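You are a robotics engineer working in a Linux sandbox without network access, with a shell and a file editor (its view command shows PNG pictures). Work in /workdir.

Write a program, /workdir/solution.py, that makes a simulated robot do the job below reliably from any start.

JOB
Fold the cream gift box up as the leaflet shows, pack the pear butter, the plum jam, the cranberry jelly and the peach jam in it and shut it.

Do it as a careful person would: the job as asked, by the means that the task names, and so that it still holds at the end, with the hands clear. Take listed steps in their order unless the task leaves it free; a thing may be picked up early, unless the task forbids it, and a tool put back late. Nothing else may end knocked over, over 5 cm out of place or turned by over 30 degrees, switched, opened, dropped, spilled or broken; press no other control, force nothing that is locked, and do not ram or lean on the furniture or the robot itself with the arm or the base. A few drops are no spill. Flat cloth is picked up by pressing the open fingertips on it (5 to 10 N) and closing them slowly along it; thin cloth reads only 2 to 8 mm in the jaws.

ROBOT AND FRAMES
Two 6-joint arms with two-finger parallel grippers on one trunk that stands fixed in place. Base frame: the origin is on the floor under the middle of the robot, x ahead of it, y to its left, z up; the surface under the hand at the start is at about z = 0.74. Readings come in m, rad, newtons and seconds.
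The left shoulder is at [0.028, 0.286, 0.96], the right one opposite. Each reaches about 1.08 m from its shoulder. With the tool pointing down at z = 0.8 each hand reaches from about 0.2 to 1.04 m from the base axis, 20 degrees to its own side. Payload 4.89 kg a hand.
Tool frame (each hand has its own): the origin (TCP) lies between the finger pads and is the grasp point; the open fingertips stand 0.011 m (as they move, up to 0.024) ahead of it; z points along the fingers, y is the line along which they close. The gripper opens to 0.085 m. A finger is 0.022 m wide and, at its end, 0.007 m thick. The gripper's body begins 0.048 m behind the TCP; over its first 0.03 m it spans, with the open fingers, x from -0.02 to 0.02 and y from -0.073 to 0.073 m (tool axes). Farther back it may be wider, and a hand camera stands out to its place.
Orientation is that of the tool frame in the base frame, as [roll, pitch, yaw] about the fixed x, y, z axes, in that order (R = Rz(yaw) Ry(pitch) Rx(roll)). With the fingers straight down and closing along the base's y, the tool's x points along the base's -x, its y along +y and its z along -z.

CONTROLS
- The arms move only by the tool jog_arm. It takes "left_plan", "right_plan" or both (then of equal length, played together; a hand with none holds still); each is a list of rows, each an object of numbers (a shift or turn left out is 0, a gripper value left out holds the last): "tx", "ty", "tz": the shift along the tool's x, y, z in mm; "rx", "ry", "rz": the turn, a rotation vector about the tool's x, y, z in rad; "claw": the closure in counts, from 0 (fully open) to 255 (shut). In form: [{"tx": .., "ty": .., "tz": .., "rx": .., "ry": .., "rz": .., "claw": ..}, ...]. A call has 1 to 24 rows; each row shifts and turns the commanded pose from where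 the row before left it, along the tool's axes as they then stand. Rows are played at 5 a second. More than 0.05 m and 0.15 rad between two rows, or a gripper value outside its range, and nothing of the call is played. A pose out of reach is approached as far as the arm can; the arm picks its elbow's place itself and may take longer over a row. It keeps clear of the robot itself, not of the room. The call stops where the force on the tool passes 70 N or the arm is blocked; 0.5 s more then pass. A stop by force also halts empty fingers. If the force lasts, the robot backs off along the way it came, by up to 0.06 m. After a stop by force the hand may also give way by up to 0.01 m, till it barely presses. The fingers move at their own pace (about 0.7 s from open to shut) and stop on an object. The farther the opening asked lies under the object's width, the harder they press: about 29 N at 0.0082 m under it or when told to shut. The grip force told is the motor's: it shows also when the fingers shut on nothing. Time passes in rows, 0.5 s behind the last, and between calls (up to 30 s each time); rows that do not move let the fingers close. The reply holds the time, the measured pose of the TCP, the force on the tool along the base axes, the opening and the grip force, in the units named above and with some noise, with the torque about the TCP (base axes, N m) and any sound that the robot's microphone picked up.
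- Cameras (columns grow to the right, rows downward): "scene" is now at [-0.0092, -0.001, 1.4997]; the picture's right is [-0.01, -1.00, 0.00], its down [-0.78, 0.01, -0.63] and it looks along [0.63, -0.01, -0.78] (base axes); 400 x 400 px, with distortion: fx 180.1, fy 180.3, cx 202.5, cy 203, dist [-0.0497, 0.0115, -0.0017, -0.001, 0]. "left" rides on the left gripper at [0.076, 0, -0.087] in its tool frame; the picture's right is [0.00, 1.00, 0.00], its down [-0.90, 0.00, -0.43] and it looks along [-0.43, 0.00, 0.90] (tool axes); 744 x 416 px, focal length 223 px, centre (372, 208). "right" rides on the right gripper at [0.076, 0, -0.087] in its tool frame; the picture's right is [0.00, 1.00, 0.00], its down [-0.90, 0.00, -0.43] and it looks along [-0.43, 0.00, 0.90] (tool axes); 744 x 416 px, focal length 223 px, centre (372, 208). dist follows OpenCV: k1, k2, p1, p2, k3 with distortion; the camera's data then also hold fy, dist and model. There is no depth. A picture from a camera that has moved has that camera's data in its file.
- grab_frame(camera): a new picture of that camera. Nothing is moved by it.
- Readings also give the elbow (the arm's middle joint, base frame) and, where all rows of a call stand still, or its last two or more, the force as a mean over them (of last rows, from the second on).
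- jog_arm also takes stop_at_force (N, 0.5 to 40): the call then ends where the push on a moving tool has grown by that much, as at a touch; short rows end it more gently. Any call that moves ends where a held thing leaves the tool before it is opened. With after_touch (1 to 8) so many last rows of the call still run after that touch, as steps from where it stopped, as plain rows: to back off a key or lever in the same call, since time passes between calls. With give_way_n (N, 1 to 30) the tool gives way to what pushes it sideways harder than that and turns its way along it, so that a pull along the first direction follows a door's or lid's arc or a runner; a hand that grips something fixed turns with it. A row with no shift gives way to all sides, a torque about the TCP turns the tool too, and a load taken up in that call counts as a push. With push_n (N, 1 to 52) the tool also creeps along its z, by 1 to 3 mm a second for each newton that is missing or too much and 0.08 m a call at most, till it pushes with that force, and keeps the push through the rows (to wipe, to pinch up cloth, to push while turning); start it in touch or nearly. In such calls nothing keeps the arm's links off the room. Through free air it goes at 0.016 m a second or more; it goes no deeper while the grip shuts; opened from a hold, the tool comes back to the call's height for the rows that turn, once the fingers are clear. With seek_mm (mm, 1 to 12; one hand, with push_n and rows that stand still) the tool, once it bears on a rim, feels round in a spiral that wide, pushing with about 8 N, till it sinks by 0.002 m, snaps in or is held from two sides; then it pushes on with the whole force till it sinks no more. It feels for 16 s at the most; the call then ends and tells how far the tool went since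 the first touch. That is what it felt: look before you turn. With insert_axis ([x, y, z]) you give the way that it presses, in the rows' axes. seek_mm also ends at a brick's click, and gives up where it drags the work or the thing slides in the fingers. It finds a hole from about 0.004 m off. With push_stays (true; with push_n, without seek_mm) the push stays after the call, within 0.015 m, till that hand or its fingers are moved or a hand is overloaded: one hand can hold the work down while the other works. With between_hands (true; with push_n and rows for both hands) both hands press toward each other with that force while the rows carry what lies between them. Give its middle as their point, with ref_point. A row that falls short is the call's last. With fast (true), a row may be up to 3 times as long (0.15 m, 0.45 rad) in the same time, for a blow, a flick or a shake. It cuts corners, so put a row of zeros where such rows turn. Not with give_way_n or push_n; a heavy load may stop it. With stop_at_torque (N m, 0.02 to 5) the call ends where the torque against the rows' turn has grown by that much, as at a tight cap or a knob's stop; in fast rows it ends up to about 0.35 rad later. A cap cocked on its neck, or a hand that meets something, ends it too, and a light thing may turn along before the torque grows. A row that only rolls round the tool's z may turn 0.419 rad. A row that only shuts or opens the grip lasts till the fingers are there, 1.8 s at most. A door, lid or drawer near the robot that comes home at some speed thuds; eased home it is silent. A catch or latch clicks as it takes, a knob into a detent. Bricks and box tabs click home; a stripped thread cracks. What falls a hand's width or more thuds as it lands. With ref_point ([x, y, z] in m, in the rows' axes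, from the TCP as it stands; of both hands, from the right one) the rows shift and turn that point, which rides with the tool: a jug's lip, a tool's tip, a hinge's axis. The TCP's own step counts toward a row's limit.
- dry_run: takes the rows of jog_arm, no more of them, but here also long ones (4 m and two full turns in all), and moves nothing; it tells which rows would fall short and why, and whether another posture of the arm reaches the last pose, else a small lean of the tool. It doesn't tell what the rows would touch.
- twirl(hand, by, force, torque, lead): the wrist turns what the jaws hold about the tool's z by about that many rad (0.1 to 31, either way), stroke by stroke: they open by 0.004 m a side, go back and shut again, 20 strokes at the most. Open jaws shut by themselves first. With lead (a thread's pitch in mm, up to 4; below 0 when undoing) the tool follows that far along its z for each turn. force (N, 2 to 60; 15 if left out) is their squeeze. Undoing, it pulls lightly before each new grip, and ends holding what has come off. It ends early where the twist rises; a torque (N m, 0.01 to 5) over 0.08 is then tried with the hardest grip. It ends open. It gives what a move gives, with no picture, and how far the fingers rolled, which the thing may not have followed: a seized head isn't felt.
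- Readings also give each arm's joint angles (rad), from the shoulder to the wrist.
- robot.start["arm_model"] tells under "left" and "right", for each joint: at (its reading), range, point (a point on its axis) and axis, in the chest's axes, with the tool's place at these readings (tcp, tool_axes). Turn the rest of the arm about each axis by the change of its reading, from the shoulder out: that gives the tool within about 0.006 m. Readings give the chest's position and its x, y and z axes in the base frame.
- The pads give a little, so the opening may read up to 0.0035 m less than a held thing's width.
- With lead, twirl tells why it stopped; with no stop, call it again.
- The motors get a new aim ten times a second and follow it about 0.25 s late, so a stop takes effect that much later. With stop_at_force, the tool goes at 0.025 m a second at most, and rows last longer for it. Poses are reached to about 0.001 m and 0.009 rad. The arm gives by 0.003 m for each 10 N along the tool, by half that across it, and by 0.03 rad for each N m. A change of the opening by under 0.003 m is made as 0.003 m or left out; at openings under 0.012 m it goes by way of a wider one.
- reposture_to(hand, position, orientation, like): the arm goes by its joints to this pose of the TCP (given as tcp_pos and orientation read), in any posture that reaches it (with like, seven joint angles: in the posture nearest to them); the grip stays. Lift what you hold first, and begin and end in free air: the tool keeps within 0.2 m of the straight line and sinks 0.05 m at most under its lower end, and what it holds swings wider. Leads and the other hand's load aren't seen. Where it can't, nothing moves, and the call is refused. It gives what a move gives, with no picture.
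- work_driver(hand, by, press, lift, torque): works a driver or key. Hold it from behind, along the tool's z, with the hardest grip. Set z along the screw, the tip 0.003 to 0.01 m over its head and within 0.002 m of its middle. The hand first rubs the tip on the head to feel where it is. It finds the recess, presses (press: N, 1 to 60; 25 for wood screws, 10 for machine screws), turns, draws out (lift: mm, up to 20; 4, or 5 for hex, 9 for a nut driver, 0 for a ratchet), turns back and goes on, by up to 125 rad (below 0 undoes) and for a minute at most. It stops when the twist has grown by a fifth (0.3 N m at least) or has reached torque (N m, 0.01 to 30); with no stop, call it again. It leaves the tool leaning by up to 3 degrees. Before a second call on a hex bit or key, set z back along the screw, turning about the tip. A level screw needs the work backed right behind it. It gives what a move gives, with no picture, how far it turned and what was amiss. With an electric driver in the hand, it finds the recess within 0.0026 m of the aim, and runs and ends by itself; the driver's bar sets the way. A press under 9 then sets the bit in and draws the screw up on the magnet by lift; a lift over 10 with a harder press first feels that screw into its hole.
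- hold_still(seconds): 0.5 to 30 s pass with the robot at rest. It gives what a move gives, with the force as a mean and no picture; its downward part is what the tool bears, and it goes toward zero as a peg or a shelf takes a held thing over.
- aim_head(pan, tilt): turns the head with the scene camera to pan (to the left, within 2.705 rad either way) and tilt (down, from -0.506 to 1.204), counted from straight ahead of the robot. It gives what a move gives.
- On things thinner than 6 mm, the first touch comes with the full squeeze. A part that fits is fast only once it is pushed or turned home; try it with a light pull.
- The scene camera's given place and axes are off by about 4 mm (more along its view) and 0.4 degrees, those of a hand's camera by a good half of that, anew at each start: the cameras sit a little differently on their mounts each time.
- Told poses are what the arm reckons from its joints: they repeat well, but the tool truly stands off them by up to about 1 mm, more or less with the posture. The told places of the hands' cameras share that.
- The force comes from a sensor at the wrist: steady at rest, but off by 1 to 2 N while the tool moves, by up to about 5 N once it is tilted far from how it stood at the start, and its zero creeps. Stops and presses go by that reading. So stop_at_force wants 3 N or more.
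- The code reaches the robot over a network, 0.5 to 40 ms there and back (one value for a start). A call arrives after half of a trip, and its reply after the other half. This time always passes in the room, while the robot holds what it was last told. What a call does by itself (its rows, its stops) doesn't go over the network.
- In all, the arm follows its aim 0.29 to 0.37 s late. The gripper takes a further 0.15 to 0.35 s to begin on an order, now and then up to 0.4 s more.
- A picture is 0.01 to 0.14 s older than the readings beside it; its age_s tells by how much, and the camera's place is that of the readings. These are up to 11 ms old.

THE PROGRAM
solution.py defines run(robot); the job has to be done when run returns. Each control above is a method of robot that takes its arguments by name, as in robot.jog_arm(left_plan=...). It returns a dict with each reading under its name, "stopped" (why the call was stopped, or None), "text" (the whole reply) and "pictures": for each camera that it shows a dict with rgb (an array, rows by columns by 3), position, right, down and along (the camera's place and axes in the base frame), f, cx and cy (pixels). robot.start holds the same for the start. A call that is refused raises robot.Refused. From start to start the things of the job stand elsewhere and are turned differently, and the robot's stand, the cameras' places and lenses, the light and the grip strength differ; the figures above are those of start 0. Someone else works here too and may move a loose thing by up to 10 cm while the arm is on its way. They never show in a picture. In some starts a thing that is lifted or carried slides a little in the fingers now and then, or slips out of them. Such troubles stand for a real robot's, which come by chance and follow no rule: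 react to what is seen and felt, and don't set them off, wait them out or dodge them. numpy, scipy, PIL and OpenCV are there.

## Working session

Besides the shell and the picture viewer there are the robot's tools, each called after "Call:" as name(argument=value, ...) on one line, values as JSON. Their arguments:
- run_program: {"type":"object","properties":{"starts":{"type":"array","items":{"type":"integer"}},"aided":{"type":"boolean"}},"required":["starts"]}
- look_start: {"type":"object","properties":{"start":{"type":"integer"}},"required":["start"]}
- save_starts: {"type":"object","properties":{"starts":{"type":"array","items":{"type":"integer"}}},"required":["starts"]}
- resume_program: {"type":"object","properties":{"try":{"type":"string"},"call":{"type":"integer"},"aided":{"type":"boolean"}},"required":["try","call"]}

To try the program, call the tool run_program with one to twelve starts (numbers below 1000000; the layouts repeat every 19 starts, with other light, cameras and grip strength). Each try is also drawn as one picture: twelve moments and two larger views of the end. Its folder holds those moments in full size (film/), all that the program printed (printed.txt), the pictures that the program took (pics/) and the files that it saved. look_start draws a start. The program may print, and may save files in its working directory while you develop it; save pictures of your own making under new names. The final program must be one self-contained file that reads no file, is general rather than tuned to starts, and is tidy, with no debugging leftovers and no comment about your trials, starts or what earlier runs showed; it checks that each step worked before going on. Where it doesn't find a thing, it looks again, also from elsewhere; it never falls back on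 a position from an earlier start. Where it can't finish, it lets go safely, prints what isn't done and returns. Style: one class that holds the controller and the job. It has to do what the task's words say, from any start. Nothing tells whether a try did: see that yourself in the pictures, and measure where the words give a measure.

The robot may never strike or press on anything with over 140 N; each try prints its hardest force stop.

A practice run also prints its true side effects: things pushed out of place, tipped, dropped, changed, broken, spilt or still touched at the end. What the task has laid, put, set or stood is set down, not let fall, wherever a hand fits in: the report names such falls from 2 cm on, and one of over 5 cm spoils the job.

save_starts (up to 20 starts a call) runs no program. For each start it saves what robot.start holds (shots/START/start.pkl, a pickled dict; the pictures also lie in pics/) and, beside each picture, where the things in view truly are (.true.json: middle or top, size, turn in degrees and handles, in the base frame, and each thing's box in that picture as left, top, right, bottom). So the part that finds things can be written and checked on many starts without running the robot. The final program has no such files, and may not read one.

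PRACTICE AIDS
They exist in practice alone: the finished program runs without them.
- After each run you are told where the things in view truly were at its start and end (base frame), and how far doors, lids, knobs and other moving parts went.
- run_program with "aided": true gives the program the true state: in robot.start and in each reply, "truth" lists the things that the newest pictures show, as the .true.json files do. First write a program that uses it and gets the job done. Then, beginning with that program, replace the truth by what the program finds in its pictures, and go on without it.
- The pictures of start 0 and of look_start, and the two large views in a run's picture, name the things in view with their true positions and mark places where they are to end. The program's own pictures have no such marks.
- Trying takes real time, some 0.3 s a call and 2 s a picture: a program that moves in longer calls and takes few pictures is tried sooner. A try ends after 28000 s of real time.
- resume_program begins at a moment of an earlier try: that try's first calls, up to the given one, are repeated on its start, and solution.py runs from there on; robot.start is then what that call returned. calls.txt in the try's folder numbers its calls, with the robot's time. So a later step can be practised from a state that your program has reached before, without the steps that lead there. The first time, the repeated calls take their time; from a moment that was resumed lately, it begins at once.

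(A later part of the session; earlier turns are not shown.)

```bash
cd /workdir; cat src/d_job.py
```

```text
    # ------------------------------------------------------------------ looking round

    def survey(self, views):
        """Pictures of the table from these views, each with both hands."""
        pictures = []
        for u, v, w, lean, spin in views:
            poses = {side: [(np.array([u * side, v, w]), tool(0, lean, -spin * side), OPEN)] for side in SIDES}
            self.together(poses, SQUARE, hold=1)
            pictures += [self.photograph(side) for side in SIDES]
        return pictures

    def find_things(self):
        """Finds the flat blank, the table's edge and the jars, and with them how the cameras sit."""
        pictures = []
        for views in SURVEYS:
            pictures += self.survey(views)
            if self.match_blank(pictures) < 0.55:
                continue
            for side in SIDES:
                self.balance([picture for picture in pictures if picture["side"] == side])
            pictures = [self.prepare(picture["side"], picture) for picture in pictures]
            self.fit_card(pictures)
            sure = self.fit_card(pictures, reaches=(4, 3, 3), calibrate=True)
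            self.edge = self.find_edge(pictures)
            if sure > 0.8 and self.edge is not None and self.find_jars_on_table(pictures, list(JARS)):
                return
        raise RuntimeError("the blank, the table's edge or a jar was not found")

    def find_loose_jars(self):
        """Looks over the table again for the jars that are not packed yet."""
        pictures = []
        self.make_ready()
        for views in SURVEYS:
            pictures += self.survey(views)
            if self.find_jars_on_table(pictures, [name for name in JARS if name not in self.packed]):
                return
        raise RuntimeError("a jar was not found standing on the table")

    def make_ready(self, gap=None):
        self.together({side: [ready_pose(side, gap)] for side in SIDES}, hold=1)

    def look(self, creases=(), views=(look_pose,)):
        """Looks at the box from both sides and measures its place and these creases' angles."""
        pictures, expected = [], dict(self.card)
        self.make_ready()
        for view in views:
            self.together({side: [view(side)] for side in SIDES}, hold=1)
            pictures += [self.photograph(side) for side in SIDES]
        if self.read_card(pictures, creases) < 0.85:
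            self.make_ready()
            pictures += self.survey(SURVEYS[0][:1])
            self.card = expected
            self.search_card(pictures)
            self.read_card(pictures, creases)
            if self.read_card(pictures, creases) < 0.72:
                raise RuntimeError("the box was not found")
        self.make_ready(SHUT)
        return pictures

    def folded(self, goal):
        """Looks whether these creases stand at their angles, or above."""
        self.look(list(goal))
        return all(self.card[crease] >= angle for crease, angle in goal.items())

    # ------------------------------------------------------------------ handling the jars

    def room_for_hand(self, name, pose):
        """How far a hand in this pose stays from the other jars and from the standing card."""
        rim = placed(panel_frames(self.card), RIM, RIM_PANEL)
        lids = [(*(place + JAR_RADIUS * heading(angle)), TABLE_Z + height) for other, place in self.jars.items()
                if other != name for angle in range(0, 360, 30) for height in (18, JAR_HEIGHT)]
        obstacles = np.vstack([rim[rim[:, 2] > TABLE_Z + 10], *lids])
        balls = pose[0] + pose[1].apply(HAND_BALLS[:, :3])
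        return (np.linalg.norm(balls[:, None] - obstacles, axis=2) - HAND_BALLS[:, 3:]).min()

    def jar_pose(self, name, side, place):
        """The base-frame pose in which a hand holds a jar at this place, turned to where there is room."""
        poses = [(np.array([*place, TABLE_Z + GRIP_HEIGHT]), about("z", -90 + yaw * side) * JAR_GRIP, None)
                 for yaw in (0, 25, -25, 50, -50, 75, 95)]
        return max(poses, key=lambda pose: min(self.room_for_hand(name, pose), 10))

    def take_jar(self, name):
        """Grips a jar from above after a close look; returns the hand that holds it."""
        side = LEFT if self.jars[name][1] > 0 else RIGHT
        pose = self.jar_pose(name, side, self.jars[name])
        self.move({side: [backed(pose, 150, OPEN)]})
        for _ in range(4):
            self.move({side: [backed(pose, 48, OPEN)]}, hold=1)
            if not self.centre_jar(self.photograph(side), name):
                break
            moved = np.linalg.norm(self.jars[name] - pose[0][:2])
            pose = self.jar_pose(name, side, self.jars[name])
            if moved > 12:
                self.move({side: [backed(self.aim[side], 60), backed(pose, 108)]})
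                continue
            self.move({side: [backed(pose, 35, 62)]}, hold=2)
            if self.move({side: [pose]}, step=5, touch=7) and abs(self.grip(side, SHUT) - 2 * JAR_RADIUS) < 3:
                self.carrier = side
                return side
            self.grip(side, 62)
        raise RuntimeError(f"the {name} was not gripped")

    def carry(self, name, side, end):
        """Carries the held jar to above a pose: low over the table, unless another jar is near the way."""
        place, turn, _ = self.aim[side]
        line = np.linspace(place[:2], end[0][:2], 40)
        crowded = any(np.linalg.norm(line - other, axis=1).min() < 70
                      for key, other in self.jars.items() if key != name)
        height = TABLE_Z + GRIP_HEIGHT + (48 if crowded else 14)
        self.move({side: [(np.array([*line[0], height]), turn, None), (np.array([*line[-1], height]), end[1], None)]},
                  step=25)

    def set_down(self, side, pose):
        """Lowers the held jar till it stands, and lets go of it."""
        self.move({side: [shifted(pose, 14 * UP)]}, step=12, hold=1)
        self.move({side: [shifted(pose, -2 * UP)]}, step=1.5, touch=4)
        self.carrier = None
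        self.grip(side, 47)
        self.move({side: [shifted(self.aim[side], 45 * UP)]})

    def states_toward(self, goal):
        """The card on its way to another place, turning as it goes."""
        return [dict(self.card, **{key: self.card[key] + share * (goal[key] - self.card[key]) for key in goal})
                for share in np.linspace(0, 1, 12)]

    def places_in_the_way(self, places):
        """Which of these places the blank sweeps on its way to the edge, or the hands while folding."""
        taken = np.zeros(len(places), bool)
        goal = self.folding_place()
        for state in self.states_toward(goal):
            rim = placed(panel_frames(state), RIM[::2], RIM_PANEL[::2])[:, :2]
            taken |= np.linalg.norm(places[:, None] - rim, axis=2).min(axis=1) < 55
        offsets = places - (goal["x"], goal["y"])
        u, v = offsets @ heading(goal["yaw"]), offsets @ heading(goal["yaw"] + 90)
        return taken | (np.abs(u) < np.interp(v, [0, 40, 80], [360, 305, 275]))

    def jars_in_the_way(self):
        return [name for name in JARS if name in self.jars and self.places_in_the_way(self.jars[name][None])[0]]

    def park_jar(self, name):
        """Stands a jar on the nearest free place beside the work."""
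        places = np.array([(self.edge[0] + x, y) for x in range(70, 341, 15) for y in range(-520, 521, 15)])
        free = ~np.any([self.places_in_the_way(places + (0, shift)) for shift in (-15, 15)], axis=0)
        for other, place in self.jars.items():
            free &= (np.linalg.norm(places - place, axis=1) > 85) | (other == name)
        side = self.take_jar(name)
        place = min(places[free], key=lambda place: np.linalg.norm(place - self.jars[name]))
        pose = self.jar_pose(name, side, place)
        self.carry(name, side, pose)
        self.set_down(side, pose)
        self.jars[name] = place
        self.move({side: [backed(self.aim[side], 110)]})

    def clear_work_place(self):
        for name in self.jars_in_the_way():
            self.park_jar(name)

    def work_place_is_clear(self):
        self.find_things()
        return not self.jars_in_the_way()

    # ------------------------------------------------------------------ moving the card

    def folding_place(self):
        """Where the card lies with its front wall and a third of its floor over the table's edge.

        It lies a little askew, since folding the walls from the right turns it to the left.
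        """
        return {"x": self.edge[0] + 9, "y": 0.0, "yaw": -91.5 + self.edge[1]}

    def near_folding_place(self, x, y, yaw):
        goal = self.folding_place()
        return all(abs(self.card[key] - goal[key]) < limit for key, limit in (("x", x), ("y", y), ("yaw", yaw)))

    def drag(self, goal):
        """Slides the card to another place, with one hand pressing on each flat side panel."""
        turns = {side: about("z", 15 * side + (goal["yaw"] - self.card["yaw"]) / 2) * tool(0, -25) for side in SIDES}
        self.together({side: [tip((140 * side, 25, w), turns[side], SHUT) for w in (110, 25)] for side in SIDES})
        poses = {side: self.press(side, 140 * side, 25, turns[side], 15) for side in SIDES}
        self.move({side: [self.in_base(poses[side], state) for state in self.states_toward(goal)] for side in SIDES},
                  step=4, hold=1)
        self.card.update(goal)
        self.together({side: [shifted(poses[side], 40 * UP), shifted(poses[side], (40 * side, -30, 120))]
                       for side in SIDES})

    def slide(self, goal):
        """Slides the box to another place by its finished right wall."""
        pose = self.pinch_wall(RIGHT)
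        self.move({RIGHT: [self.in_base(shifted(pose, UP), state) for state in self.states_toward(goal)]}, step=10)
        self.card.update(goal)
        self.let_go(RIGHT)

    def drag_to_edge(self):
        """Brings the blank to the table's edge, where fingers can get under it; from afar, in two goes."""
        self.clear_work_place()
        goal = self.folding_place()
        if not self.near_folding_place(110, 35, 12):
            goal["x"] += 80
        self.drag(goal)

    def blank_is_at_edge(self):
        self.together({side: [look_pose(side)] for side in SIDES}, hold=1)
        pictures = [self.photograph(side) for side in SIDES]
        self.match_blank(pictures)
        if self.read_card(pictures) < 0.8:
            self.find_things()
        return self.near_folding_place(4, 12, 1.5) and not self.jars_in_the_way()

    def keep_at_edge(self):
        """Brings the half-folded box back to the table's edge if it has left it."""
        for _ in range(3):
            if self.near_folding_place(9, 50, 5):
                return
            (self.slide if self.card["right outer wall"] > 80 else self.drag)(self.folding_place())
            self.look()
        raise RuntimeError("the box does not stay at the table's edge")

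    def slide_onto_table(self):
        self.slide({"x": max(700, self.edge[0] + 130)})

    def box_is_on_table(self):
        self.look()
        return self.card["x"] > self.edge[0] + 100

    # ------------------------------------------------------------------ folding the box

    def fold_back_wall(self):
        lifter, holder = tool(58), tool(-30)
        self.make_ready(SHUT)
        self.keep_at_edge()
        # Pressing the overhanging front wall down tips the lid up, so that a finger gets under it.
        self.together({LEFT: [tip((0, -85, 60), tool(-15)), tip((0, -85, 12), tool(-15))],
                       RIGHT: [tip((190, 243, 80), lifter), tip((115, 243, 22), lifter)]})
        self.go(LEFT, tip((0, -85, -10), tool(-15)), step=4, hold=1)
        self.go(RIGHT, tip((115, 238, 16), lifter), tip((66, 238, 16), lifter))
        self.go(LEFT, tip((0, -85, 40), tool(-15)), step=10)
        self.go(LEFT, tip((-55, -5, 40), holder))
        self.press(LEFT, -55, -5, holder)
        self.go(RIGHT, *map(lid_lift_pose, [*range(15, 91, 5), *range(80, 24, -10)]))
        # Card springs back, so the wall is folded well past upright, with the holding hand out of its way.
        self.go(LEFT, tip((-75, 0, 50), holder), tip((-185, 25, 50), holder))
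        self.press(LEFT, -185, 30, holder)
        self.go(RIGHT, *map(back_wall_pose, range(30, 136, 5)))
        self.go(RIGHT, *map(back_wall_pose, (140, 145, 150, 155)), step=3)
        self.wait(30)
        self.go(RIGHT, *map(back_wall_pose, range(150, 69, -5)), tip((220, 130, 200), tool(30)))
        self.go(LEFT, tip((-185, 10, 90), holder))
        self.card.update({"back": 90.0, "left back ear": -13.0, "right back ear": -13.0})

    def fold_front_wall(self):
        holder, lifter = tool(-56), tool(20, -30)
        self.keep_at_edge()
        self.go(LEFT, tip((-150, 10, 70), holder), tip((-90, 20, 25), holder))
        self.press(LEFT, -70, 20, holder)
        self.go(RIGHT, tip((35, -150, 60), lifter), tip((35, -150, -25), lifter), front_wall_pose(-8))
        self.go(RIGHT, *map(front_wall_pose, range(0, 131, 10)), step=6)
        self.go(RIGHT, *map(front_wall_pose, (137, 145, 150, 155)), step=4)
        self.wait(30)
        self.go(RIGHT, *map(front_wall_pose, range(140, 59, -20)), tip((60, -120, 90), lifter))
        self.go(LEFT, tip((-90, 20, 25), holder), tip((-150, 10, 80), holder))
        self.card.update({"front": 90.0, "left front ear": -12.0, "right front ear": -12.0})

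    def hold_box(self, side):
        """Holds the box with this hand while the other one works on the other side."""
        if side == RIGHT:
            self.pinch_wall(RIGHT)
        else:
            self.go(LEFT, *(tip(point, FLOOR_HOLD, SHUT) for point in ((-70, 0, 110), (-45, 10, 60), (-45, 10, 20))))
            self.press(LEFT, -45, 10, FLOOR_HOLD)

    def release_box(self, side):
        if side == RIGHT:
            self.let_go(RIGHT)
        else:
            self.go(LEFT, tip((-45, 10, 60), FLOOR_HOLD), tip((-70, 0, 110), FLOOR_HOLD))

    def fold_ears(self, side):
        self.keep_at_edge()
        self.hold_box(-side)
        for end, ear in ((1, f"{HAND[side]} back ear"), (-1, f"{HAND[side]} front ear")):
            if self.card[ear] < EAR_FOLDED:
                pose = partial(ear_pose, side, end)
                self.go(side, shifted(pose(-40), (70 * side, 0, 100), SHUT), shifted(pose(-40), (45 * side, 0, 38)),
                        pose(-40))
                self.go(side, *map(pose, [*range(-30, 154, 12), 154]), hold=15)
                self.go(side, *map(pose, (139, 119, 99, 79, 70)), shifted(pose(70), (60 * side, 0, 70)))
                self.card[ear] = 86.0
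        self.release_box(-side)

    def crease_wall_top(self, side):
        """Folds the inner wall up once while the outer is held flat, so that it will bend there later."""
        holder, pose = tool(-12 * side, 0, 90 * side), partial(side_lift_pose, side, 160.5, 45)
        self.keep_at_edge()
        self.go(-side, tip((-100 * side, -30, 150), holder, SHUT), tip((124 * side, -25, 110), holder),
                tip((124 * side, -8, 20), holder))
        self.press(-side, 124 * side, -8, holder)
        self.go(side, shifted(pose(0), (50 * side, -12, 100), SHUT), shifted(pose(0), (50 * side, -12, 0)), pose(0))
        self.go(side, *map(pose, range(10, 111, 10)), hold=15)
        self.go(side, *map(pose, range(100, -1, -20)), shifted(pose(0), (60 * side, -8, 60)))
        self.go(-side, tip((124 * side, -8, 30), holder), tip((124 * side, -25, 110), holder),
                tip((-70 * side, -20, 130), tool(0, -10)))
        self.card[f"{HAND[side]} wall top"] = 52.0
        self.clicks = 0

    def square_walls(self):
        """Pushes the back and front walls upright again, which folding the first ears has forced outward."""
        turn = about("z", 20) * tool(58)
        back = partial(behind_panel, (78, 56, 1), (0, 1, 0), 45, turn=turn)
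        self.go(RIGHT, tip((230, -18, 130), tool(45), SHUT), tip((230, 110, 120), turn), tip((170, 115, 80), turn),
                back(55))
        self.go(RIGHT, back(70), back(92), step=4, hold=10)
        self.go(RIGHT, back(65), tip((170, 100, 80), turn), tip((230, 100, 120), turn))
        front = front_wall_pose(60)
        self.go(RIGHT, tip((200, -60, 120), front[1]), tip((60, -110, 90), front[1]), front)
        self.go(RIGHT, front_wall_pose(75), front_wall_pose(93), step=4, hold=10)
        self.go(RIGHT, front, tip((60, -110, 90), front[1]), tip((200, -80, 110), front[1]))

    def raise_side(self, side):
        """Creases the outer wall and brings the spread fingers to its inner half."""
        pose, start = partial(side_lift_pose, side, 95.5, 48), roll_pose(side, *ROLL[0])
        self.go(side, shifted(pose(0), (130 * side, -20, 70), SHUT), shifted(pose(0), (90 * side, -15, 0)))
        self.go(side, *map(pose, range(0, 91, 10)), hold=15)
        self.go(side, *map(pose, (70, 50, 35)), shifted(start, (35 * side, 0, -10)))
        if side == RIGHT:
            self.square_walls()
        self.go(side, shifted(start, (25 * side, 0, 0), start[2]), hold=2)

    def roll_side(self, side, stages):
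        """Rolls the inner wall down over the ears and squeezes it against the outer; returns whether it lies flat."""
        for stage in stages:
            self.go(side, roll_pose(side, *stage), step=5, turn=2.3, hold=1)
        return self.grip(side, SHUT, 5) < 9

    def seat_tabs(self, side):
        """Presses on a rolled wall till its tabs click; if they don't, squeezes its foot over the slots again."""
        top = tip((91 * side, 0, 60), tool())
        for _ in range(3):
            if self.clicks < 2:
                self.go(side, shifted(top, 40 * UP, SHUT), shifted(top, 10 * UP), hold=3)
                self.go(side, top, step=2, hold=2)
                self.go(side, shifted(top, 50 * UP))
            if self.clicks < 2:
                self.pinch_wall(side, depth=12)
                self.let_go(side, distance=95)

    def lock_side(self, side):
        """Raises a side wall and rolls its inner half in till both tabs click into their slots."""
        self.keep_at_edge()
        self.hold_box(-side)
        if self.card[f"{HAND[side]} outer wall"] < 85:
            self.raise_side(side)
            for stages in (ROLL, ROLL[-4:], ROLL[-5:]):
                if self.roll_side(side, stages):
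                    break
            self.let_go(side, distance=95)
        self.seat_tabs(side)
        self.release_box(-side)
        self.card.update({name: 90.0 for name in PANELS if name.startswith(HAND[side]) and "wing" not in name})

    def side_is_locked(self, side):
        return self.folded({f"{HAND[side]} outer wall": 85}) and self.clicks > 0

    # ------------------------------------------------------------------ packing and shutting

    def is_in_box(self, name):
        return np.all(np.abs(self.in_box(self.jars[name])) < (90, 55))

    def put_jar_in(self, name):
        """Takes a jar round to the side of the box, over its wall and down to its place."""
        side = self.take_jar(name)
        place = np.array([*JARS[name], GRIP_HEIGHT + 2.5]), JAR_GRIP, None
        if self.is_in_box(name):
            self.move({side: [shifted(self.aim[side], 45 * UP)]}, step=12)
        else:
            u, v = self.in_box(self.jars[name])
            beside = side * max(240, abs(u))
            self.carry(name, side, (self.in_base(tip((beside, v, 0), tool()))[0], self.aim[side][1], None))
            self.carry(name, side, self.in_base(tip((beside, -50, 0), JAR_GRIP, ahead=0)))
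            self.go(side, *(tip(point, JAR_GRIP, ahead=0) for point in ((beside, -50, 90), (175 * side, -50, 117))),
                    shifted(place, (0, -20, 75)), step=25)
        for du, dv in ((0, 0), (0, 6), (6, 6), (0, -6)):
            spot = shifted(place, np.sign(place[0]) * (du, dv, 0))
            self.go(side, shifted(spot, 45 * UP), step=25, hold=1)
            if self.go(side, shifted(spot, 24 * UP), step=2, touch=4):
                self.set_down(side, self.in_base(spot))
                self.go(side, shifted(spot, (0, -20, 95)))
                return
        raise RuntimeError(f"there is no room in the box for the {name}")

    def jar_is_packed(self, name):
        """Looks whether a jar stands in the box and leaves room for the rest; if it isn't seen there, finds it."""
        if not self.find_jar_in_box(self.look()[:2], name):
            self.find_loose_jars()
        offsets = [np.abs(self.in_box(self.jars[name]) - place) for other, place in JARS.items()
                   if other != name and other not in self.packed]
        if self.is_in_box(name) and all(du > 50 or dv > 38 for du, dv in offsets):
            self.packed.append(name)
        return name in self.packed

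    def crease_tuck(self):
        self.pinch_wall(RIGHT, -5, 32, tool(0, -25))
        first = max(0, int(self.card["tuck"]))
        start = tuck_grip_pose(0, first)
        self.go(LEFT, tip((-200, -50, 290), tool(), 67), backed(start, 70), start, hold=1)
        if self.grip(LEFT, SHUT) < 1:
            raise RuntimeError("the tuck flap is not between the fingers")
        self.go(LEFT, *[tuck_grip_pose(-35 * angle / 110, angle) for angle in range(110, first, -10)][::-1])
        self.wait(30)
        self.go(LEFT, *[tuck_grip_pose(np.interp(angle, [60, 110], [6, -35]), angle) for angle in range(100, 59, -10)],
                hold=1)
        self.let_go(LEFT, distance=60)
        self.go(LEFT, tip((-200, -70, 250), tool(0, -30)))
        self.let_go(RIGHT)
        self.card["tuck"] = 59.0

    def fold_wings(self):
        """Turns both wings in and tips the lid till the side walls keep them so; the right hand holds on."""
        lid, first = self.card["lid"], {side: min(self.card[f"{HAND[side]} wing"], 90) for side in SIDES}
        grips = {side: wing_grip_pose(side, lid, first[side]) for side in SIDES}
        self.together({side: [tip((220 * side, -40, 220), tool(20 * side), 51), backed(grips[side], 80), grips[side]]
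                       for side in SIDES}, hold=1)
        self.together({side: [shifted(grips[side], 0, SHUT)] for side in SIDES}, hold=2)
        if min(map(self.gap, SIDES)) < 1:
            raise RuntimeError("a wing is not between the fingers")
        self.together({side: [wing_grip_pose(side, 0, angle) for angle in np.linspace(first[side], 94, 8)[1:]]
                       for side in SIDES}, turn=5.7, hold=3)
        self.together({side: [wing_grip_pose(side, lid, np.interp(lid, [15, 35], [94, 91])) for lid in range(5, 41, 5)]
                       for side in SIDES}, turn=3.4, hold=3)
        self.let_go(LEFT, 18, 50)
        self.go(LEFT, tip((-180, -60, 200), tool(-10, -30)))
        self.card.update({"lid": 40.0, "left wing": 90.0, "right wing": 90.0})

    def lead_tuck_in(self):
        """Lowers the lid with the left hand while the right one steers the tuck flap behind the front wall."""
        lid = lid_push_pose(self.card["lid"])
        self.go(LEFT, tip((-170, 30, 200), tool(), 78), shifted(lid, (0, 15, 80)), shifted(lid, (0, 10, 20)),
                shifted(lid, (0, 2, 2)))
        self.let_go(RIGHT, 18, 50)
        self.go(RIGHT, tip((130, -110, 140), tool(0, -55)), tuck_push_pose(-110, 150))
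        self.go(LEFT, *map(lid_push_pose, np.linspace(self.card["lid"], 53, 4)[1:]), step=5)
        self.go(RIGHT, *[tuck_push_pose(*at) for at in ((-80, 138), (-76, 116), (-67, 100), (-55, 90), (-43, 86))],
                step=5, hold=1)
        self.together({LEFT: [lid_push_pose(angle) for angle in (56, 60, 65)],
                       RIGHT: [tuck_push_pose(*at) for at in ((-40, 86), (-40.5, 86), (-44, 86))]}, step=2, hold=1)
        self.go(RIGHT, tuck_push_pose(-62, 88), tuck_push_pose(-130, 120), step=10)
        if not self.go(LEFT, *map(lid_push_pose, (72, 80, 86)), step=2, touch=14):
            raise RuntimeError("the tuck flap did not go in behind the front wall")
        self.go(LEFT, shifted(lid_push_pose(86), 15 * UP), step=10)
        self.card.update(lid=86.0, tuck=90.0)

    def lift_lid(self):
        """Opens the lid halfway again by its tuck flap, which has come down in front of the wall."""
        self.go(RIGHT, tip((190, -72, 130), tool(60), SHUT), tip((130, -72, 50), tool(60)))
        self.go(RIGHT, *(tip((68, v, w), tool(60)) for v, w in ((-72, 50), (-72, 80), (-50, 122))), step=4, touch=8)
        self.go(RIGHT, shifted(tip((68, -50, 122), tool(60)), (70, 0, 0)), ready_pose(RIGHT), step=15)
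        self.card["lid"] = 52.0

    def shut_lid(self):
        if self.card["lid"] >= TUCK_ENTERED and self.card["tuck"] < 65:
            self.lift_lid()
        if self.card["lid"] < 30:
            self.fold_wings()
        if self.card["lid"] < TUCK_ENTERED:
            self.lead_tuck_in()
        above = shifted(lid_push_pose(min(self.card["lid"], 86), 92), 20 * UP)
        self.go(LEFT, above, shifted(above, -18 * UP), step=10)
        self.go(LEFT, lid_push_pose(92, 92), step=1.5, touch=8)
        self.wait(10)
        self.go(LEFT, shifted(lid_push_pose(90, 92), 70 * UP), step=10)
        self.card["lid"] = 90.0

    def lid_is_shut(self):
        """Looks whether the lid lies flat and none of its flaps sticks out."""
        creases = ["lid", "tuck", "left wing", "right wing"] if self.card["lid"] < TUCK_ENTERED else []
        pictures = self.look(creases, (look_pose, low_look_pose))
        if self.card["lid"] < TUCK_ENTERED:
            return False
        strays = self.stray_flaps(pictures[:2])
        self.card.update(lid=self.lid_angle(pictures), tuck=50.0 if "tuck" in strays else 90.0)
        return self.card["lid"] > 86 and not strays

    # ------------------------------------------------------------------ the job

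    def withdraw(self, side):
        """Sets down what a hand carries, lets go and draws the hand back and up."""
        self.aim[side] = pose = self.measured(side)
        height = pose[0][2] - TABLE_Z
        if side == self.carrier:
            self.carrier = None
            self.move({side: [shifted(pose, (GRIP_HEIGHT - 3 - height) * UP)]}, step=3, touch=5)
        if height < 190 or self.gap(side) < 30:
            self.let_go(side, min(self.gap(side) + 12, OPEN), 100)
        self.move({side: [shifted(self.aim[side], max(0, TABLE_Z + 250 - self.aim[side][0][2]) * UP)]})

    def attempt(self, action):
        """Does something and returns its result; on trouble, frees both hands and returns None."""
        try:
            return action()
        except (RuntimeError, self.robot.Refused) as trouble:
            print(f"Trouble: {trouble}.")
        for side in SIDES:
            try:
                self.withdraw(side)
            except (RuntimeError, self.robot.Refused) as trouble:
                print(f"The {HAND[side]} hand could not be drawn back: {trouble}.")

    def plan(self):
        """The job's steps in their order: what each is, how it is done and how it is checked."""
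        yield "clear the jars off the work place", self.clear_work_place, self.work_place_is_clear
        yield "lay the blank at the table's edge", self.drag_to_edge, self.blank_is_at_edge
        yield "fold the back wall", self.fold_back_wall, partial(self.folded, {"back": 83})
        yield "fold the front wall", self.fold_front_wall, partial(self.folded, {"front": 81})
        for side, hand in HAND.items():
            ears = {f"{hand} back ear": EAR_FOLDED, f"{hand} front ear": EAR_FOLDED}
            yield f"fold the {hand} ears", partial(self.fold_ears, side), partial(self.folded, ears)
            yield (f"crease the {hand} wall's top", partial(self.crease_wall_top, side),
                   partial(self.folded, {f"{hand} wall top": 35}))
            yield f"lock the {hand} wall", partial(self.lock_side, side), partial(self.side_is_locked, side)
        yield "slide the box back from the edge", self.slide_onto_table, self.box_is_on_table
        for name in JARS:
            yield f"pack the {name}", partial(self.put_jar_in, name), partial(self.jar_is_packed, name)
        yield "fold the tuck flap", self.crease_tuck, partial(self.folded, {"tuck": 45})
        yield "shut the lid", self.shut_lid, self.lid_is_shut

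    def achieve(self, action, check):
        """Does a step till its check passes; gives up after some tries, or where the check can't be made."""
        for _ in range(TRIES):
            self.attempt(action)
            done = self.attempt(check)
            if done or done is None:
                return bool(done)
        return False

    def run(self):
        steps = list(self.plan())
        for index, (_, action, check) in enumerate(steps):
            if not self.achieve(action, check):
                print(f"Not done: {'; '.join(step[0] for step in steps[index:])}.")
                return
        print("The box is folded, packed and shut.")


def run(robot):
    GiftBoxJob(robot).run()
```

View /workdir/runs/052_start309/film.png

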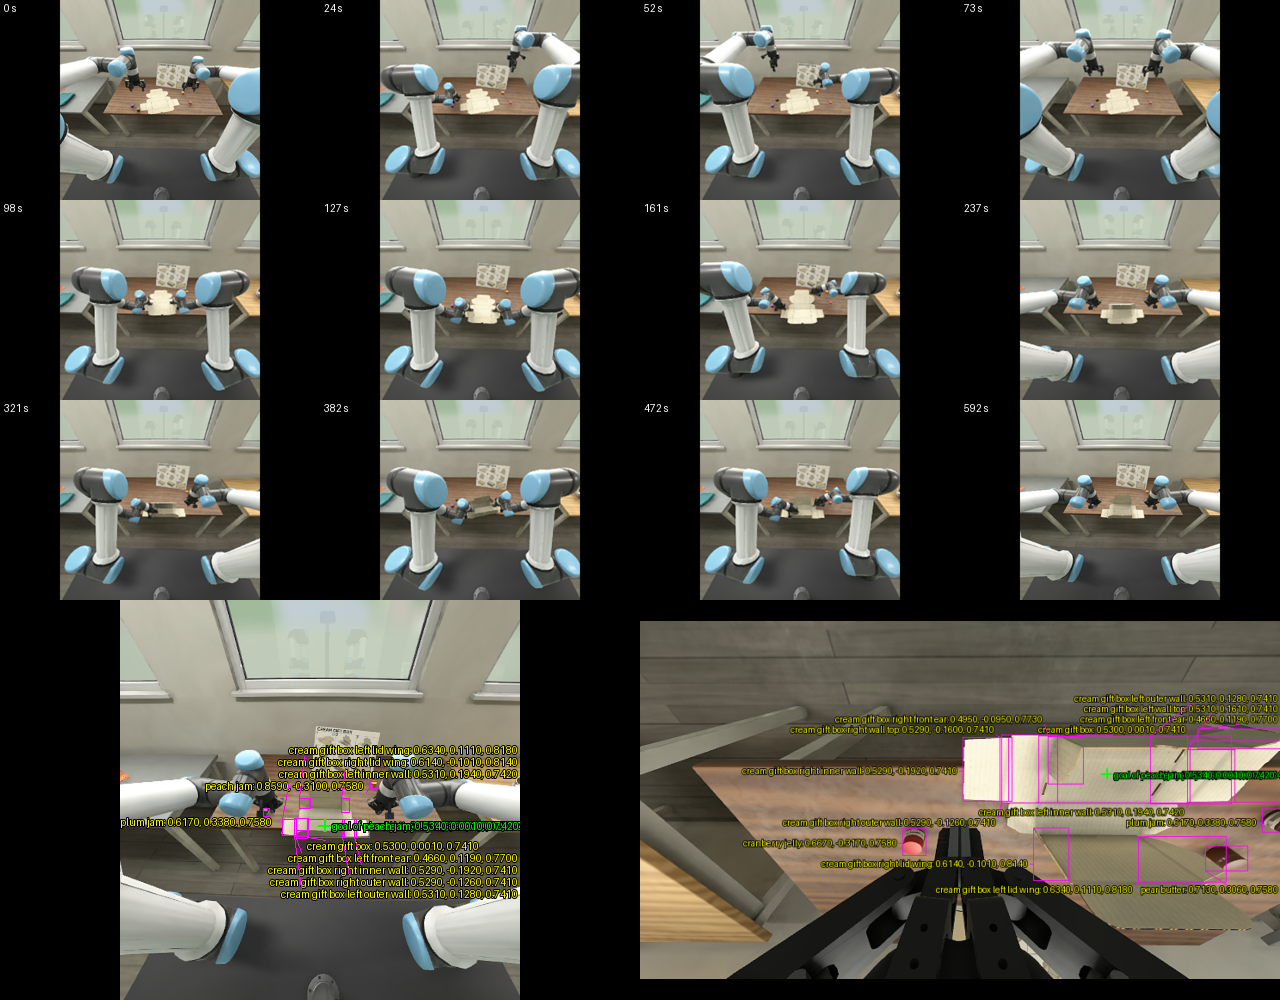

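```bash
cd /workdir; cat src/a_head.py src/a_poses.py src/b_motion.py
```

```text
"""Folds a flat mailer blank into a box, packs four jars in it and shuts it.

Lengths are in mm and angles in degrees. Most poses are given in the box's frame: u to the right,
v toward the lid, w up, from the middle of its floor. A side is +1 (right) or -1 (left).
"""
import re
from functools import partial

import cv2
import numpy as np
from scipy.optimize import least_squares
from scipy.spatial.transform import Rotation

RIGHT, LEFT = 1, -1
SIDES = (LEFT, RIGHT)
HAND = {RIGHT: "right", LEFT: "left"}
TABLE_Z = 740.0
JAR_RADIUS, JAR_HEIGHT = 19.0, 36.0
# A jar's outline from above: the turn from the camera's side, the height and whether it runs upright.
JAR_OUTLINE = np.array([(turn, JAR_HEIGHT, 0) for turn in range(0, 360, 10)]
                       + [(turn, 1, 0) for turn in range(-70, 71, 10)]
                       + [(turn, height, 1) for turn in (-82, 82) for height in range(4, 36, 4)], float)
# The jars in the order of packing, each with its place in the box.
JARS = {"pear butter": (-30, 28), "plum jam": (-30, -19), "cranberry jelly": (30, 28), "peach jam": (30, -19)}
CARD_COLOUR = np.array([215.0, 210.0, 185.0])
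# How far a hand camera may sit off its told place (mm) and axes (degrees).
MOUNT_SPREAD = np.array([2.5, 2.5, 2.5, 0.25, 0.25, 0.25])
# One half of the open hand as its own camera sees it, in focal lengths from the picture's middle.
HALF_HAND_IN_VIEW = [(0.26, 0.64), (0.4, 0.7), (0.44, 0.6), (0.31, 0.3), (0.33, 0.13), (0.47, 0.13),
                     (0.66, 0.37), (0.78, 0.43), (1.0, 0.44), (1.5, 0.96)]
# The hand as balls (x, y, z, radius in the tool's frame), and the corners of its shut fingertips.
HAND_BALLS = np.array([(0, k * y, z, r) for k in (-1, 1) for y, z, r in
                       ((35, 9, 10), (37, -12, 12), (53, -45, 20), (53, -70, 22))]
                      + [(0, 0, -80, 38), (0, 0, -135, 48), (81, 0, -97, 22)], float)
TIP_CORNERS = np.array([(x, k * y, z) for x in (-11, 11) for k in (-1, 1) for y, z in ((6.5, 0), (13, -7))])
OPEN, SHUT = 85.0, 0.0
EAR_FOLDED = 72
# The lid's angle from which its tuck flap reaches below the top of the front wall.
TUCK_ENTERED = 66
TRIES = 5
UP = np.array([0.0, 0.0, 1.0])
# The frame that the box has when it stands square to the robot, set on the floor's origin.
SQUARE = {"x": 0.0, "y": 0.0, "yaw": -90.0}


def unit(vector):
    vector = np.asarray(vector, float)
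    return vector / np.linalg.norm(vector, axis=-1, keepdims=True)


def about(axis, angle):
    return Rotation.from_euler(axis, angle, degrees=True)


def heading(angle):
    return np.array([np.cos(np.radians(angle)), np.sin(np.radians(angle))])


def mirrored(corners):
    return [(-u, v) for u, v in corners][::-1]


def symmetric(corners):
    return corners + mirrored(corners)


# ---------------------------------------------------------------------- the shape of the card

def blank_panels():
    """Each panel's parent, a point on its crease, the way out from that crease and its corners."""
    def strip(near, far, half):
        return [(near, -half), (far, -half), (far, half), (near, half)]

    ear = [(93, 57), (144.5, 57.5), (144.5, 100), (120, 114.5), (93, 117.5)]
    wing = [(88.5, 120), (104, 124), (119, 134), (133, 150), (142, 169), (142, 206), (88.5, 226)]
    panels = {
        "floor": (None, None, None, symmetric([(95.5, -56), (95.5, 56)])),
        "front": ("floor", (0, -56), (0, -1), symmetric([(93, -118), (93, -56)])),
        "back": ("floor", (0, 56), (0, 1), symmetric([(93, 56), (93, 118)])),
        "lid": ("back", (0, 118), (0, 1), symmetric([(88.5, 118), (88.5, 228)])),
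        "tuck": ("lid", (0, 228), (0, 1), symmetric([(84.5, 228), (84.5, 270), (80, 281), (70, 285.5)])),
    }
    for side, hand in HAND.items():
        for name, parent, u, corners in (
            ("front ear", "front", 93, [(a, -b) for a, b in ear][::-1]),
            ("back ear", "back", 93, ear),
            ("outer wall", "floor", 95.5, strip(95.5, 158, 55.5)),
            ("wall top", f"{hand} outer wall", 158, strip(158, 163, 54)),
            ("inner wall", f"{hand} wall top", 163, strip(163, 224, 53)),
            ("wing", "lid", 88.5, wing),
        ):
            corners = corners if side == RIGHT else mirrored(corners)
            panels[f"{hand} {name}"] = (parent, (u * side, 0), (side, 0), corners)
    return panels


PANELS = blank_panels()
CORNERS = [np.array(panel[3], float) for panel in PANELS.values()]


def rim_samples(spacing=5.0):
    """Points round the panels of the flat blank, with the rim's direction and the panel's number."""
    points, directions, owners = [], [], []
    for index, corners in enumerate(CORNERS):
        for start, end in zip(corners, np.roll(corners, -1, axis=0)):
            count = int(np.linalg.norm(end - start) / spacing)
            for share in (np.arange(count) + 0.5) / max(count, 1):
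                points.append([*(start + share * (end - start)), 0, 1])
                directions.append([*unit(end - start), 0, 0])
                owners.append(index)
    return np.array(points), np.array(directions), np.array(owners)


RIM, RIM_DIRECTION, RIM_PANEL = rim_samples()


def panel_frames(state):
    """Where each panel lies in the base frame, for the card's x, y, yaw and crease angles."""
    frames = {}
    for name, (parent, point, out, _) in PANELS.items():
        frame = np.eye(4)
        if parent is None:
            frame[:3, :3] = about("z", state["yaw"]).as_matrix()
            frame[:3, 3] = state["x"], state["y"], TABLE_Z + 1
        else:
            frame[:3, :3] = cv2.Rodrigues(np.array([out[1], -out[0], 0]) * np.radians(state[name]))[0]
            frame[:3, 3] = (*point, 0) - frame[:3, :2] @ point
            frame = frames[parent] @ frame
        frames[name] = frame
    return np.array(list(frames.values()))


def placed(frames, vectors, owners):
    return np.einsum("nij,nj->ni", frames[owners, :3], vectors)


def card_distance(frames, eye, rays):
    """How far each unit ray from the eye goes before it meets the card."""
    distance = np.full(len(rays), np.inf)
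    for frame, corners in zip(frames, CORNERS):
        origin, local = (eye - frame[:3, 3]) @ frame[:3, :3], rays @ frame[:3, :3]
        reach = -origin[2] / (local[:, 2] + 1e-12)
        offset = (origin[:2] + reach[:, None] * local[:, :2])[:, None] - corners
        edges = np.roll(corners, -1, axis=0) - corners
        inside = (edges[:, 0] * offset[..., 1] >= edges[:, 1] * offset[..., 0]).all(axis=1)
        distance = np.where(inside & (reach > 0), np.minimum(distance, reach), distance)
    return distance


def sample(image, pixels):
    """The image's values at an array of pixel positions; NaN outside it."""
    flat = pixels.reshape(-1, pixels.shape[-2], 2).astype(np.float32)
    values = cv2.remap(image, flat[..., 0], flat[..., 1], cv2.INTER_LINEAR, borderValue=(np.nan,) * 4)
    return values.reshape(pixels.shape[:-1] + image.shape[2:])


def plane(xs, ys, height):
    """A grid of base-frame points at a height over the table: rows go with x, columns with y."""
    x, y = np.meshgrid(xs, ys, indexing="ij")
    return np.dstack([x, y, np.full(x.shape, TABLE_Z + height)])


# ---------------------------------------------------------------------- poses of a hand
# A pose is the TCP's place, the tool's turn and the gap between the fingers (None leaves it).

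def tool(side_lean=0, back_lean=0, spin=0):
    """Fingers down and closing along u; then spun, and leaned toward +u and toward +v."""
    down = Rotation.from_matrix([[0, -1, 0], [-1, 0, 0], [0, 0, -1]])
    return about("x", -back_lean) * about("y", side_lean) * down * about("z", spin)


def finger_reach(gap):
    """How far the fingertips stand ahead of the TCP at a gap."""
    return 11 + (np.sqrt(57.1 ** 2 - (gap / 2 - 4.9) ** 2) - 43) * 13 / 14


def claw_counts(gap):
    return float(np.clip(255 * (41.2 - np.degrees(np.arcsin((gap / 2 - 4.9) / 57.1))) / 46.1, 0, 255))


def tip(point, turn, gap=None, ahead=24.0):
    """The pose in which the shut fingers would end at a point."""
    return np.asarray(point, float) - turn.apply((0, 0, ahead)), turn, gap


def shifted(pose, offset, gap=None):
    return pose[0] + offset, pose[1], gap


def backed(pose, distance, gap=None):
    return shifted(pose, pose[1].apply((0, 0, -distance)), gap)


def standoff(turn, normal):
    """How far the middle of the shut fingertips is from a face that they touch."""
    return np.max(-turn.apply(TIP_CORNERS) @ normal)


def behind_panel(hinge, out, radius, angle, turn, clearance=0, up=UP):
    """Shut fingers against the back of a panel that has swung from 'out' toward 'up' by an angle."""
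    (cos, sin), out = heading(angle), np.array(out, float)
    normal = out * sin - up * cos
    contact = hinge + radius * (out * cos + up * sin)
    return tip(contact + normal * (standoff(turn, normal) + 0.8 + clearance), turn, SHUT)


JAR_GRIP, GRIP_HEIGHT = tool(0, -23), 40.0
FLOOR_HOLD = tool(-35, -15)
# Rounds of views of the table: the TCP's distance from the middle, its x and height, the lean and the spin.
SURVEYS = [[(220, 620, 400, -10, 0), (250, 740, 400, 0, 90)],
           [(330, 640, 340, -20, 0), (150, 660, 360, 0, 90)],
           [(280, 680, 360, 0, -60), (380, 720, 330, -10, 0)]]


def ready_pose(side, gap=None):
    return np.array([230.0 * side, -50, 200]), tool(0, -10), gap


def look_pose(side):
    return np.array([130.0 * side, 10, 310]), tool(5 * side, 0, -90 * side), OPEN


def low_look_pose(side):
    return np.array([230.0 * side, 0, 110]), tool(50 * side, 0, -90 * side), OPEN


def lid_lift_pose(angle):
    return behind_panel((66, 56, 1), (0, 1, 0), 185, angle, tool(58), np.interp(angle, [0, 80], [10, 0]))


def back_wall_pose(angle):
    turn = tool(np.interp(angle, [110, 140], [58, 35]), np.interp(angle, [70, 100], [0, 10]))
    radius = np.interp(angle, [100, 140], [185, 52])
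    return behind_panel((66, 56, 1), (0, 1, 0), radius, angle, turn, np.interp(angle, [0, 80], [10, 0]))


def front_wall_pose(angle):
    turn = tool(20, -30)
    if angle >= 60:
        return behind_panel((35, -56, 1), (0, -1, 0), 46, angle, turn)
    cos, sin = heading(angle)
    return tip((35, -56 - 62 * cos, 62 * sin) + tool(0, -30).apply((11.5, 0, 16)), turn, SHUT)


def ear_pose(side, end, angle):
    """Against an ear of the back wall (end +1) or of the front wall (end -1)."""
    lean = np.interp(angle, [90, 150], [50 if end > 0 else 40, 35])
    turn = tool(side * lean, end * np.interp(angle, [0, 60, 130], [12, 0, -27 if end > 0 else -10]))
    return behind_panel((93 * side, 56.5 * end, 15), (side, 0, 0), 36, angle, turn, up=np.array([0, -end, 0.0]))


def side_lift_pose(side, hinge_u, radius, angle):
    """Under a side panel: in from beyond the table's edge, then up and in toward its middle."""
    turn = about("z", side * np.interp(angle, [20, 70], [-18, 0])) * tool(side * np.interp(angle, [20, 70], [66, 58]))
    hinge = (hinge_u * side, np.interp(angle, [30, 80], [-45, -8]), 1.5)
    return behind_panel(hinge, (side, 0, 0), radius, angle, turn, np.interp(angle, [0, 60], [9, 0]))


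def roll_pose(side, outer, fold, radius):
    """One finger on the inner wall, which is folded so far over the outer; the other backs the outer."""
    hinge, normal = np.array([95.5, 1]), heading(outer + fold - 90)
    contact = hinge + 62.5 * heading(outer) + 5 * heading(outer + min(fold, 90)) + radius * heading(outer + fold)
    lean, gap = 55, 60
    if outer >= 70:
        backing = hinge + np.interp(fold, [100, 150], [28, 62.5 - radius]) * heading(outer)
        span = backing + 0.8 * (heading(outer - 90) - normal) - contact
        lean, gap = np.degrees(np.arctan2(-span[1], span[0])), np.linalg.norm(span)
    across, along = -heading(-lean), -heading(90 - lean)
    bulge = max(-(y * across + z * along) @ normal for y, z in ((0, 0), (6.5, 0), (13, -7)))
    u, w = contact + normal * (bulge + 0.8) - across * gap / 2 - along * finger_reach(gap)
    return np.array([u * side, -18, w]), tool(side * lean), gap


# The outer wall's angle, the fold and the finger's radius along the roll of a side.
ROLL = [(47, 40, 40), (60, 55, 40), (75, 66, 39), (87, 76, 38), (90, 88, 37), (90, 103, 36), (90, 120, 37),
        (90, 135, 44), (90, 150, 52), (90, 165, 53), (90, 173, 51), (90, 180, 52)]
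LID_HINGE = np.array([0, 56, 63.0])


def tuck_grip_pose(lid, tuck, gap=None):
    """The left hand's fingers either side of the tuck flap, from its free end."""
    tilt, flap = about("x", lid), about("x", lid + tuck)
    return tip(LID_HINGE + tilt.apply((-45, 0, 110)) + flap.apply((0, 0, 26)), flap * tool(spin=90), gap)


def wing_grip_pose(side, lid, wing, gap=None):
    tilt, flap = about("x", lid), about("x", lid) * about("z", -wing * side)
    point = LID_HINGE + tilt.apply((88.5 * side, 0, 60)) + flap.apply((34 * side, 0, 0))
    return tip(point, flap * tool(33 * side, 0, -90 * side), gap)


def lid_push_pose(lid, height=50):
    """Spread fingers on the back of the lid, so far from its hinge."""
    cos, sin = heading(lid)
    point = LID_HINGE + (-5, np.interp(lid, [75, 90], [10, 0]) - height * sin, height * cos)
    return tip(point, tool(), 78, finger_reach(78))


def tuck_push_pose(v, w):
    """Shut fingers from the front, with their upper corner at this place."""
    turn = tool(0, -55)
    return tip((10, v, w) + turn.apply((11, 0, 0)), turn, SHUT)


class GiftBoxJob:
    """Moves the hands, keeps what the cameras have shown of the card and the jars, and does the job."""

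    def __init__(self, robot):
        self.robot = robot
        self.reading = robot.start
        self.aim = {side: self.measured(side) for side in SIDES}
        self.clicks = 0
        self.carrier = None
        self.mount = {side: np.zeros(6) for side in SIDES}
        self.gain = {side: np.ones(3) for side in SIDES}
        self.card = dict.fromkeys(["x", "y", "yaw", *PANELS], 0.0)
        self.edge = None
        self.jars = {}
        self.packed = []

    # ------------------------------------------------------------------ moving the hands

    def measured(self, side):
        hand = HAND[side]
        turn = Rotation.from_euler("xyz", self.reading[f"{hand}_orientation"])
        return 1000 * np.array(self.reading[f"{hand}_tcp_pos"]), turn, None

    def gap(self, side):
        return 1000 * self.reading[f"{HAND[side]}_finger_gap"]

    def force(self, side):
        """The force on a hand, along the box's axes."""
        return about("z", -self.card["yaw"]).apply(self.reading[f"{HAND[side]}_force"])

    def note(self, reply):
        self.reading = reply
        self.clicks += sum(line.count("click") for line in re.findall("heard:.*", reply["text"]))

    def wait(self, seconds):
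        self.note(self.robot.hold_still(seconds=seconds))

    def in_base(self, pose, frame=None):
        """A pose of the box's frame, or of another frame on the table, in the base frame."""
        frame = frame or self.card
        turn = about("z", frame["yaw"])
        return turn.apply(pose[0]) + (frame["x"], frame["y"], TABLE_Z), turn * pose[1], pose[2]

    def in_box(self, place):
        """The u and v of a place on the table."""
        return about("z", -self.card["yaw"]).apply((place[0] - self.card["x"], place[1] - self.card["y"], 0))[:2]

    def steps(self, paths, step, turn):
        """Cuts the hands' paths into equally many poses, at most so many mm and degrees apart."""
        tracks = {side: [self.aim[side]] for side in paths}
        for index in range(max(map(len, paths.values()))):
            legs = {}
            for side, path in paths.items():
                start, end = tracks[side][-1], path[min(index, len(path) - 1)]
                legs[side] = start, end[0] - start[0], (start[1].inv() * end[1]).as_rotvec(), end[2]
            count = 1 + int(max(max(np.linalg.norm(shift) / step, np.degrees(np.linalg.norm(spin)) / turn)
                                for _, shift, spin, _ in legs.values()) - 1e-6)
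            for side, (start, shift, spin, gap) in legs.items():
                tracks[side] += [(start[0] + share * shift, start[1] * Rotation.from_rotvec(share * spin), gap)
                                 for share in np.arange(1, count + 1) / count]
        return {side: track[1:] for side, track in tracks.items()}

    @staticmethod
    def row(start, end):
        values = [*start[1].inv().apply(end[0] - start[0]), *(start[1].inv() * end[1]).as_rotvec()]
        row = dict(zip(("tx", "ty", "tz", "rx", "ry", "rz"), map(float, values)))
        return row if end[2] is None else dict(row, claw=claw_counts(end[2]))

    def move(self, paths, step=40.0, turn=7.5, hold=0, touch=None):
        """Takes hands through base-frame poses. Returns False if the touch asked for ended it early."""
        tracks = self.steps(paths, step, turn)
        idle = {side: [self.aim[side]] for side in SIDES if side not in paths}
        for track in tracks.values():
            track += [(*track[-1][:2], None)] * hold
        while any(tracks.values()):
            stop = self.play({side: track[:24] for side, track in tracks.items()}, touch)
            if self.carrier and ("left the tool" in stop or self.gap(self.carrier) < 30):
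                self.carrier = None
                raise RuntimeError("a jar slipped out of the fingers")
            if not stop:
                tracks = {side: track[24:] for side, track in tracks.items()}
            elif "left the tool" in stop:
                # Card that slides off the fingers also stops both hands: press again and go on.
                if idle:
                    self.move(idle)
                played = int(re.search(r"row (\d+)", stop).group(1))
                rest = {side: track[played - 1:] for side, track in tracks.items()}
                tracks = self.steps(rest, 1.01 * step, 1.01 * turn)
            elif "as was asked" in stop:
                return False
            else:
                raise RuntimeError(f"a move was stopped: {stop}")
        if hold:
            self.correct_aims(paths)
        return True

    def play(self, tracks, touch):
        """Sends one call of rows; returns why it stopped, if it did."""
        plans = {f"{HAND[side]}_plan": list(map(self.row, [self.aim[side], *track], track))
                 for side, track in tracks.items()}
        self.note(self.robot.jog_arm(**plans, **({"stop_at_force": touch} if touch else {})))
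        stop = self.reading["stopped"] or ("out of reach" if "out of reach" in self.reading["text"] else "")
        self.aim.update({side: self.measured(side) for side in SIDES} if stop else
                        {side: track[-1] for side, track in tracks.items()})
        return stop

    def correct_aims(self, sides):
        """Rows are relative, so errors add up: a free hand at rest is taken to be where it reads."""
        for side in sides:
            (aimed, aimed_turn, _), (place, turn, _) = self.aim[side], self.measured(side)
            if np.linalg.norm(self.force(side)) < 3.5:
                self.aim[side] = (place if np.linalg.norm(place - aimed) > 2.2 else aimed,
                                  turn if (turn * aimed_turn.inv()).magnitude() > 0.012 else aimed_turn, None)

    def together(self, paths, frame=None, **options):
        return self.move({side: [self.in_base(pose, frame) for pose in path] for side, path in paths.items()},
                         **options)

    def go(self, side, *poses, **options):
        """Takes one hand through poses of the box's frame."""
        return self.together({side: poses}, **options)

    def grip(self, side, gap, hold=2):
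        """Sets the fingers to a gap and returns the gap that they reach."""
        self.move({side: [shifted(self.aim[side], 0, gap)]}, hold=hold)
        return self.gap(side)

    def press(self, side, u, v, turn, force=23):
        """Holds the card down on the table with the fingertips; returns where they are aimed."""
        point = np.array([u, v, 0.5 + standoff(turn, UP)])
        self.go(side, tip(point + 5 * UP, turn), hold=1)
        rest = self.force(side)
        for _ in range(6):
            pose = tip(point, turn)
            self.go(side, pose, step=2, hold=1)
            felt = self.force(side) - rest
            if felt[2] > force - 3 and np.hypot(*felt[:2]) < 3:
                break
            point += felt[0] / 8, felt[1] / 8, -min(3, (force + 1 - felt[2]) / 5)
        if felt[2] < force / 2:
            raise RuntimeError("the fingers found no card to hold down")
        return pose

    def pinch_wall(self, side, v=-18, depth=25, turn=tool()):
        """Takes hold of a finished side wall from above; returns the pose."""
        pose = tip((93 * side, v, depth), turn)
        self.go(side, backed(pose, 80, 34), pose)
        if not 4 < self.grip(side, SHUT, 5) < 10:
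            raise RuntimeError(f"the {HAND[side]} wall is not between the fingers")
        return pose

    def let_go(self, side, gap=30, distance=80):
        """Opens the fingers to a gap and draws them straight back."""
        self.grip(side, gap, 4)
        self.move({side: [backed(self.aim[side], distance)]})
```

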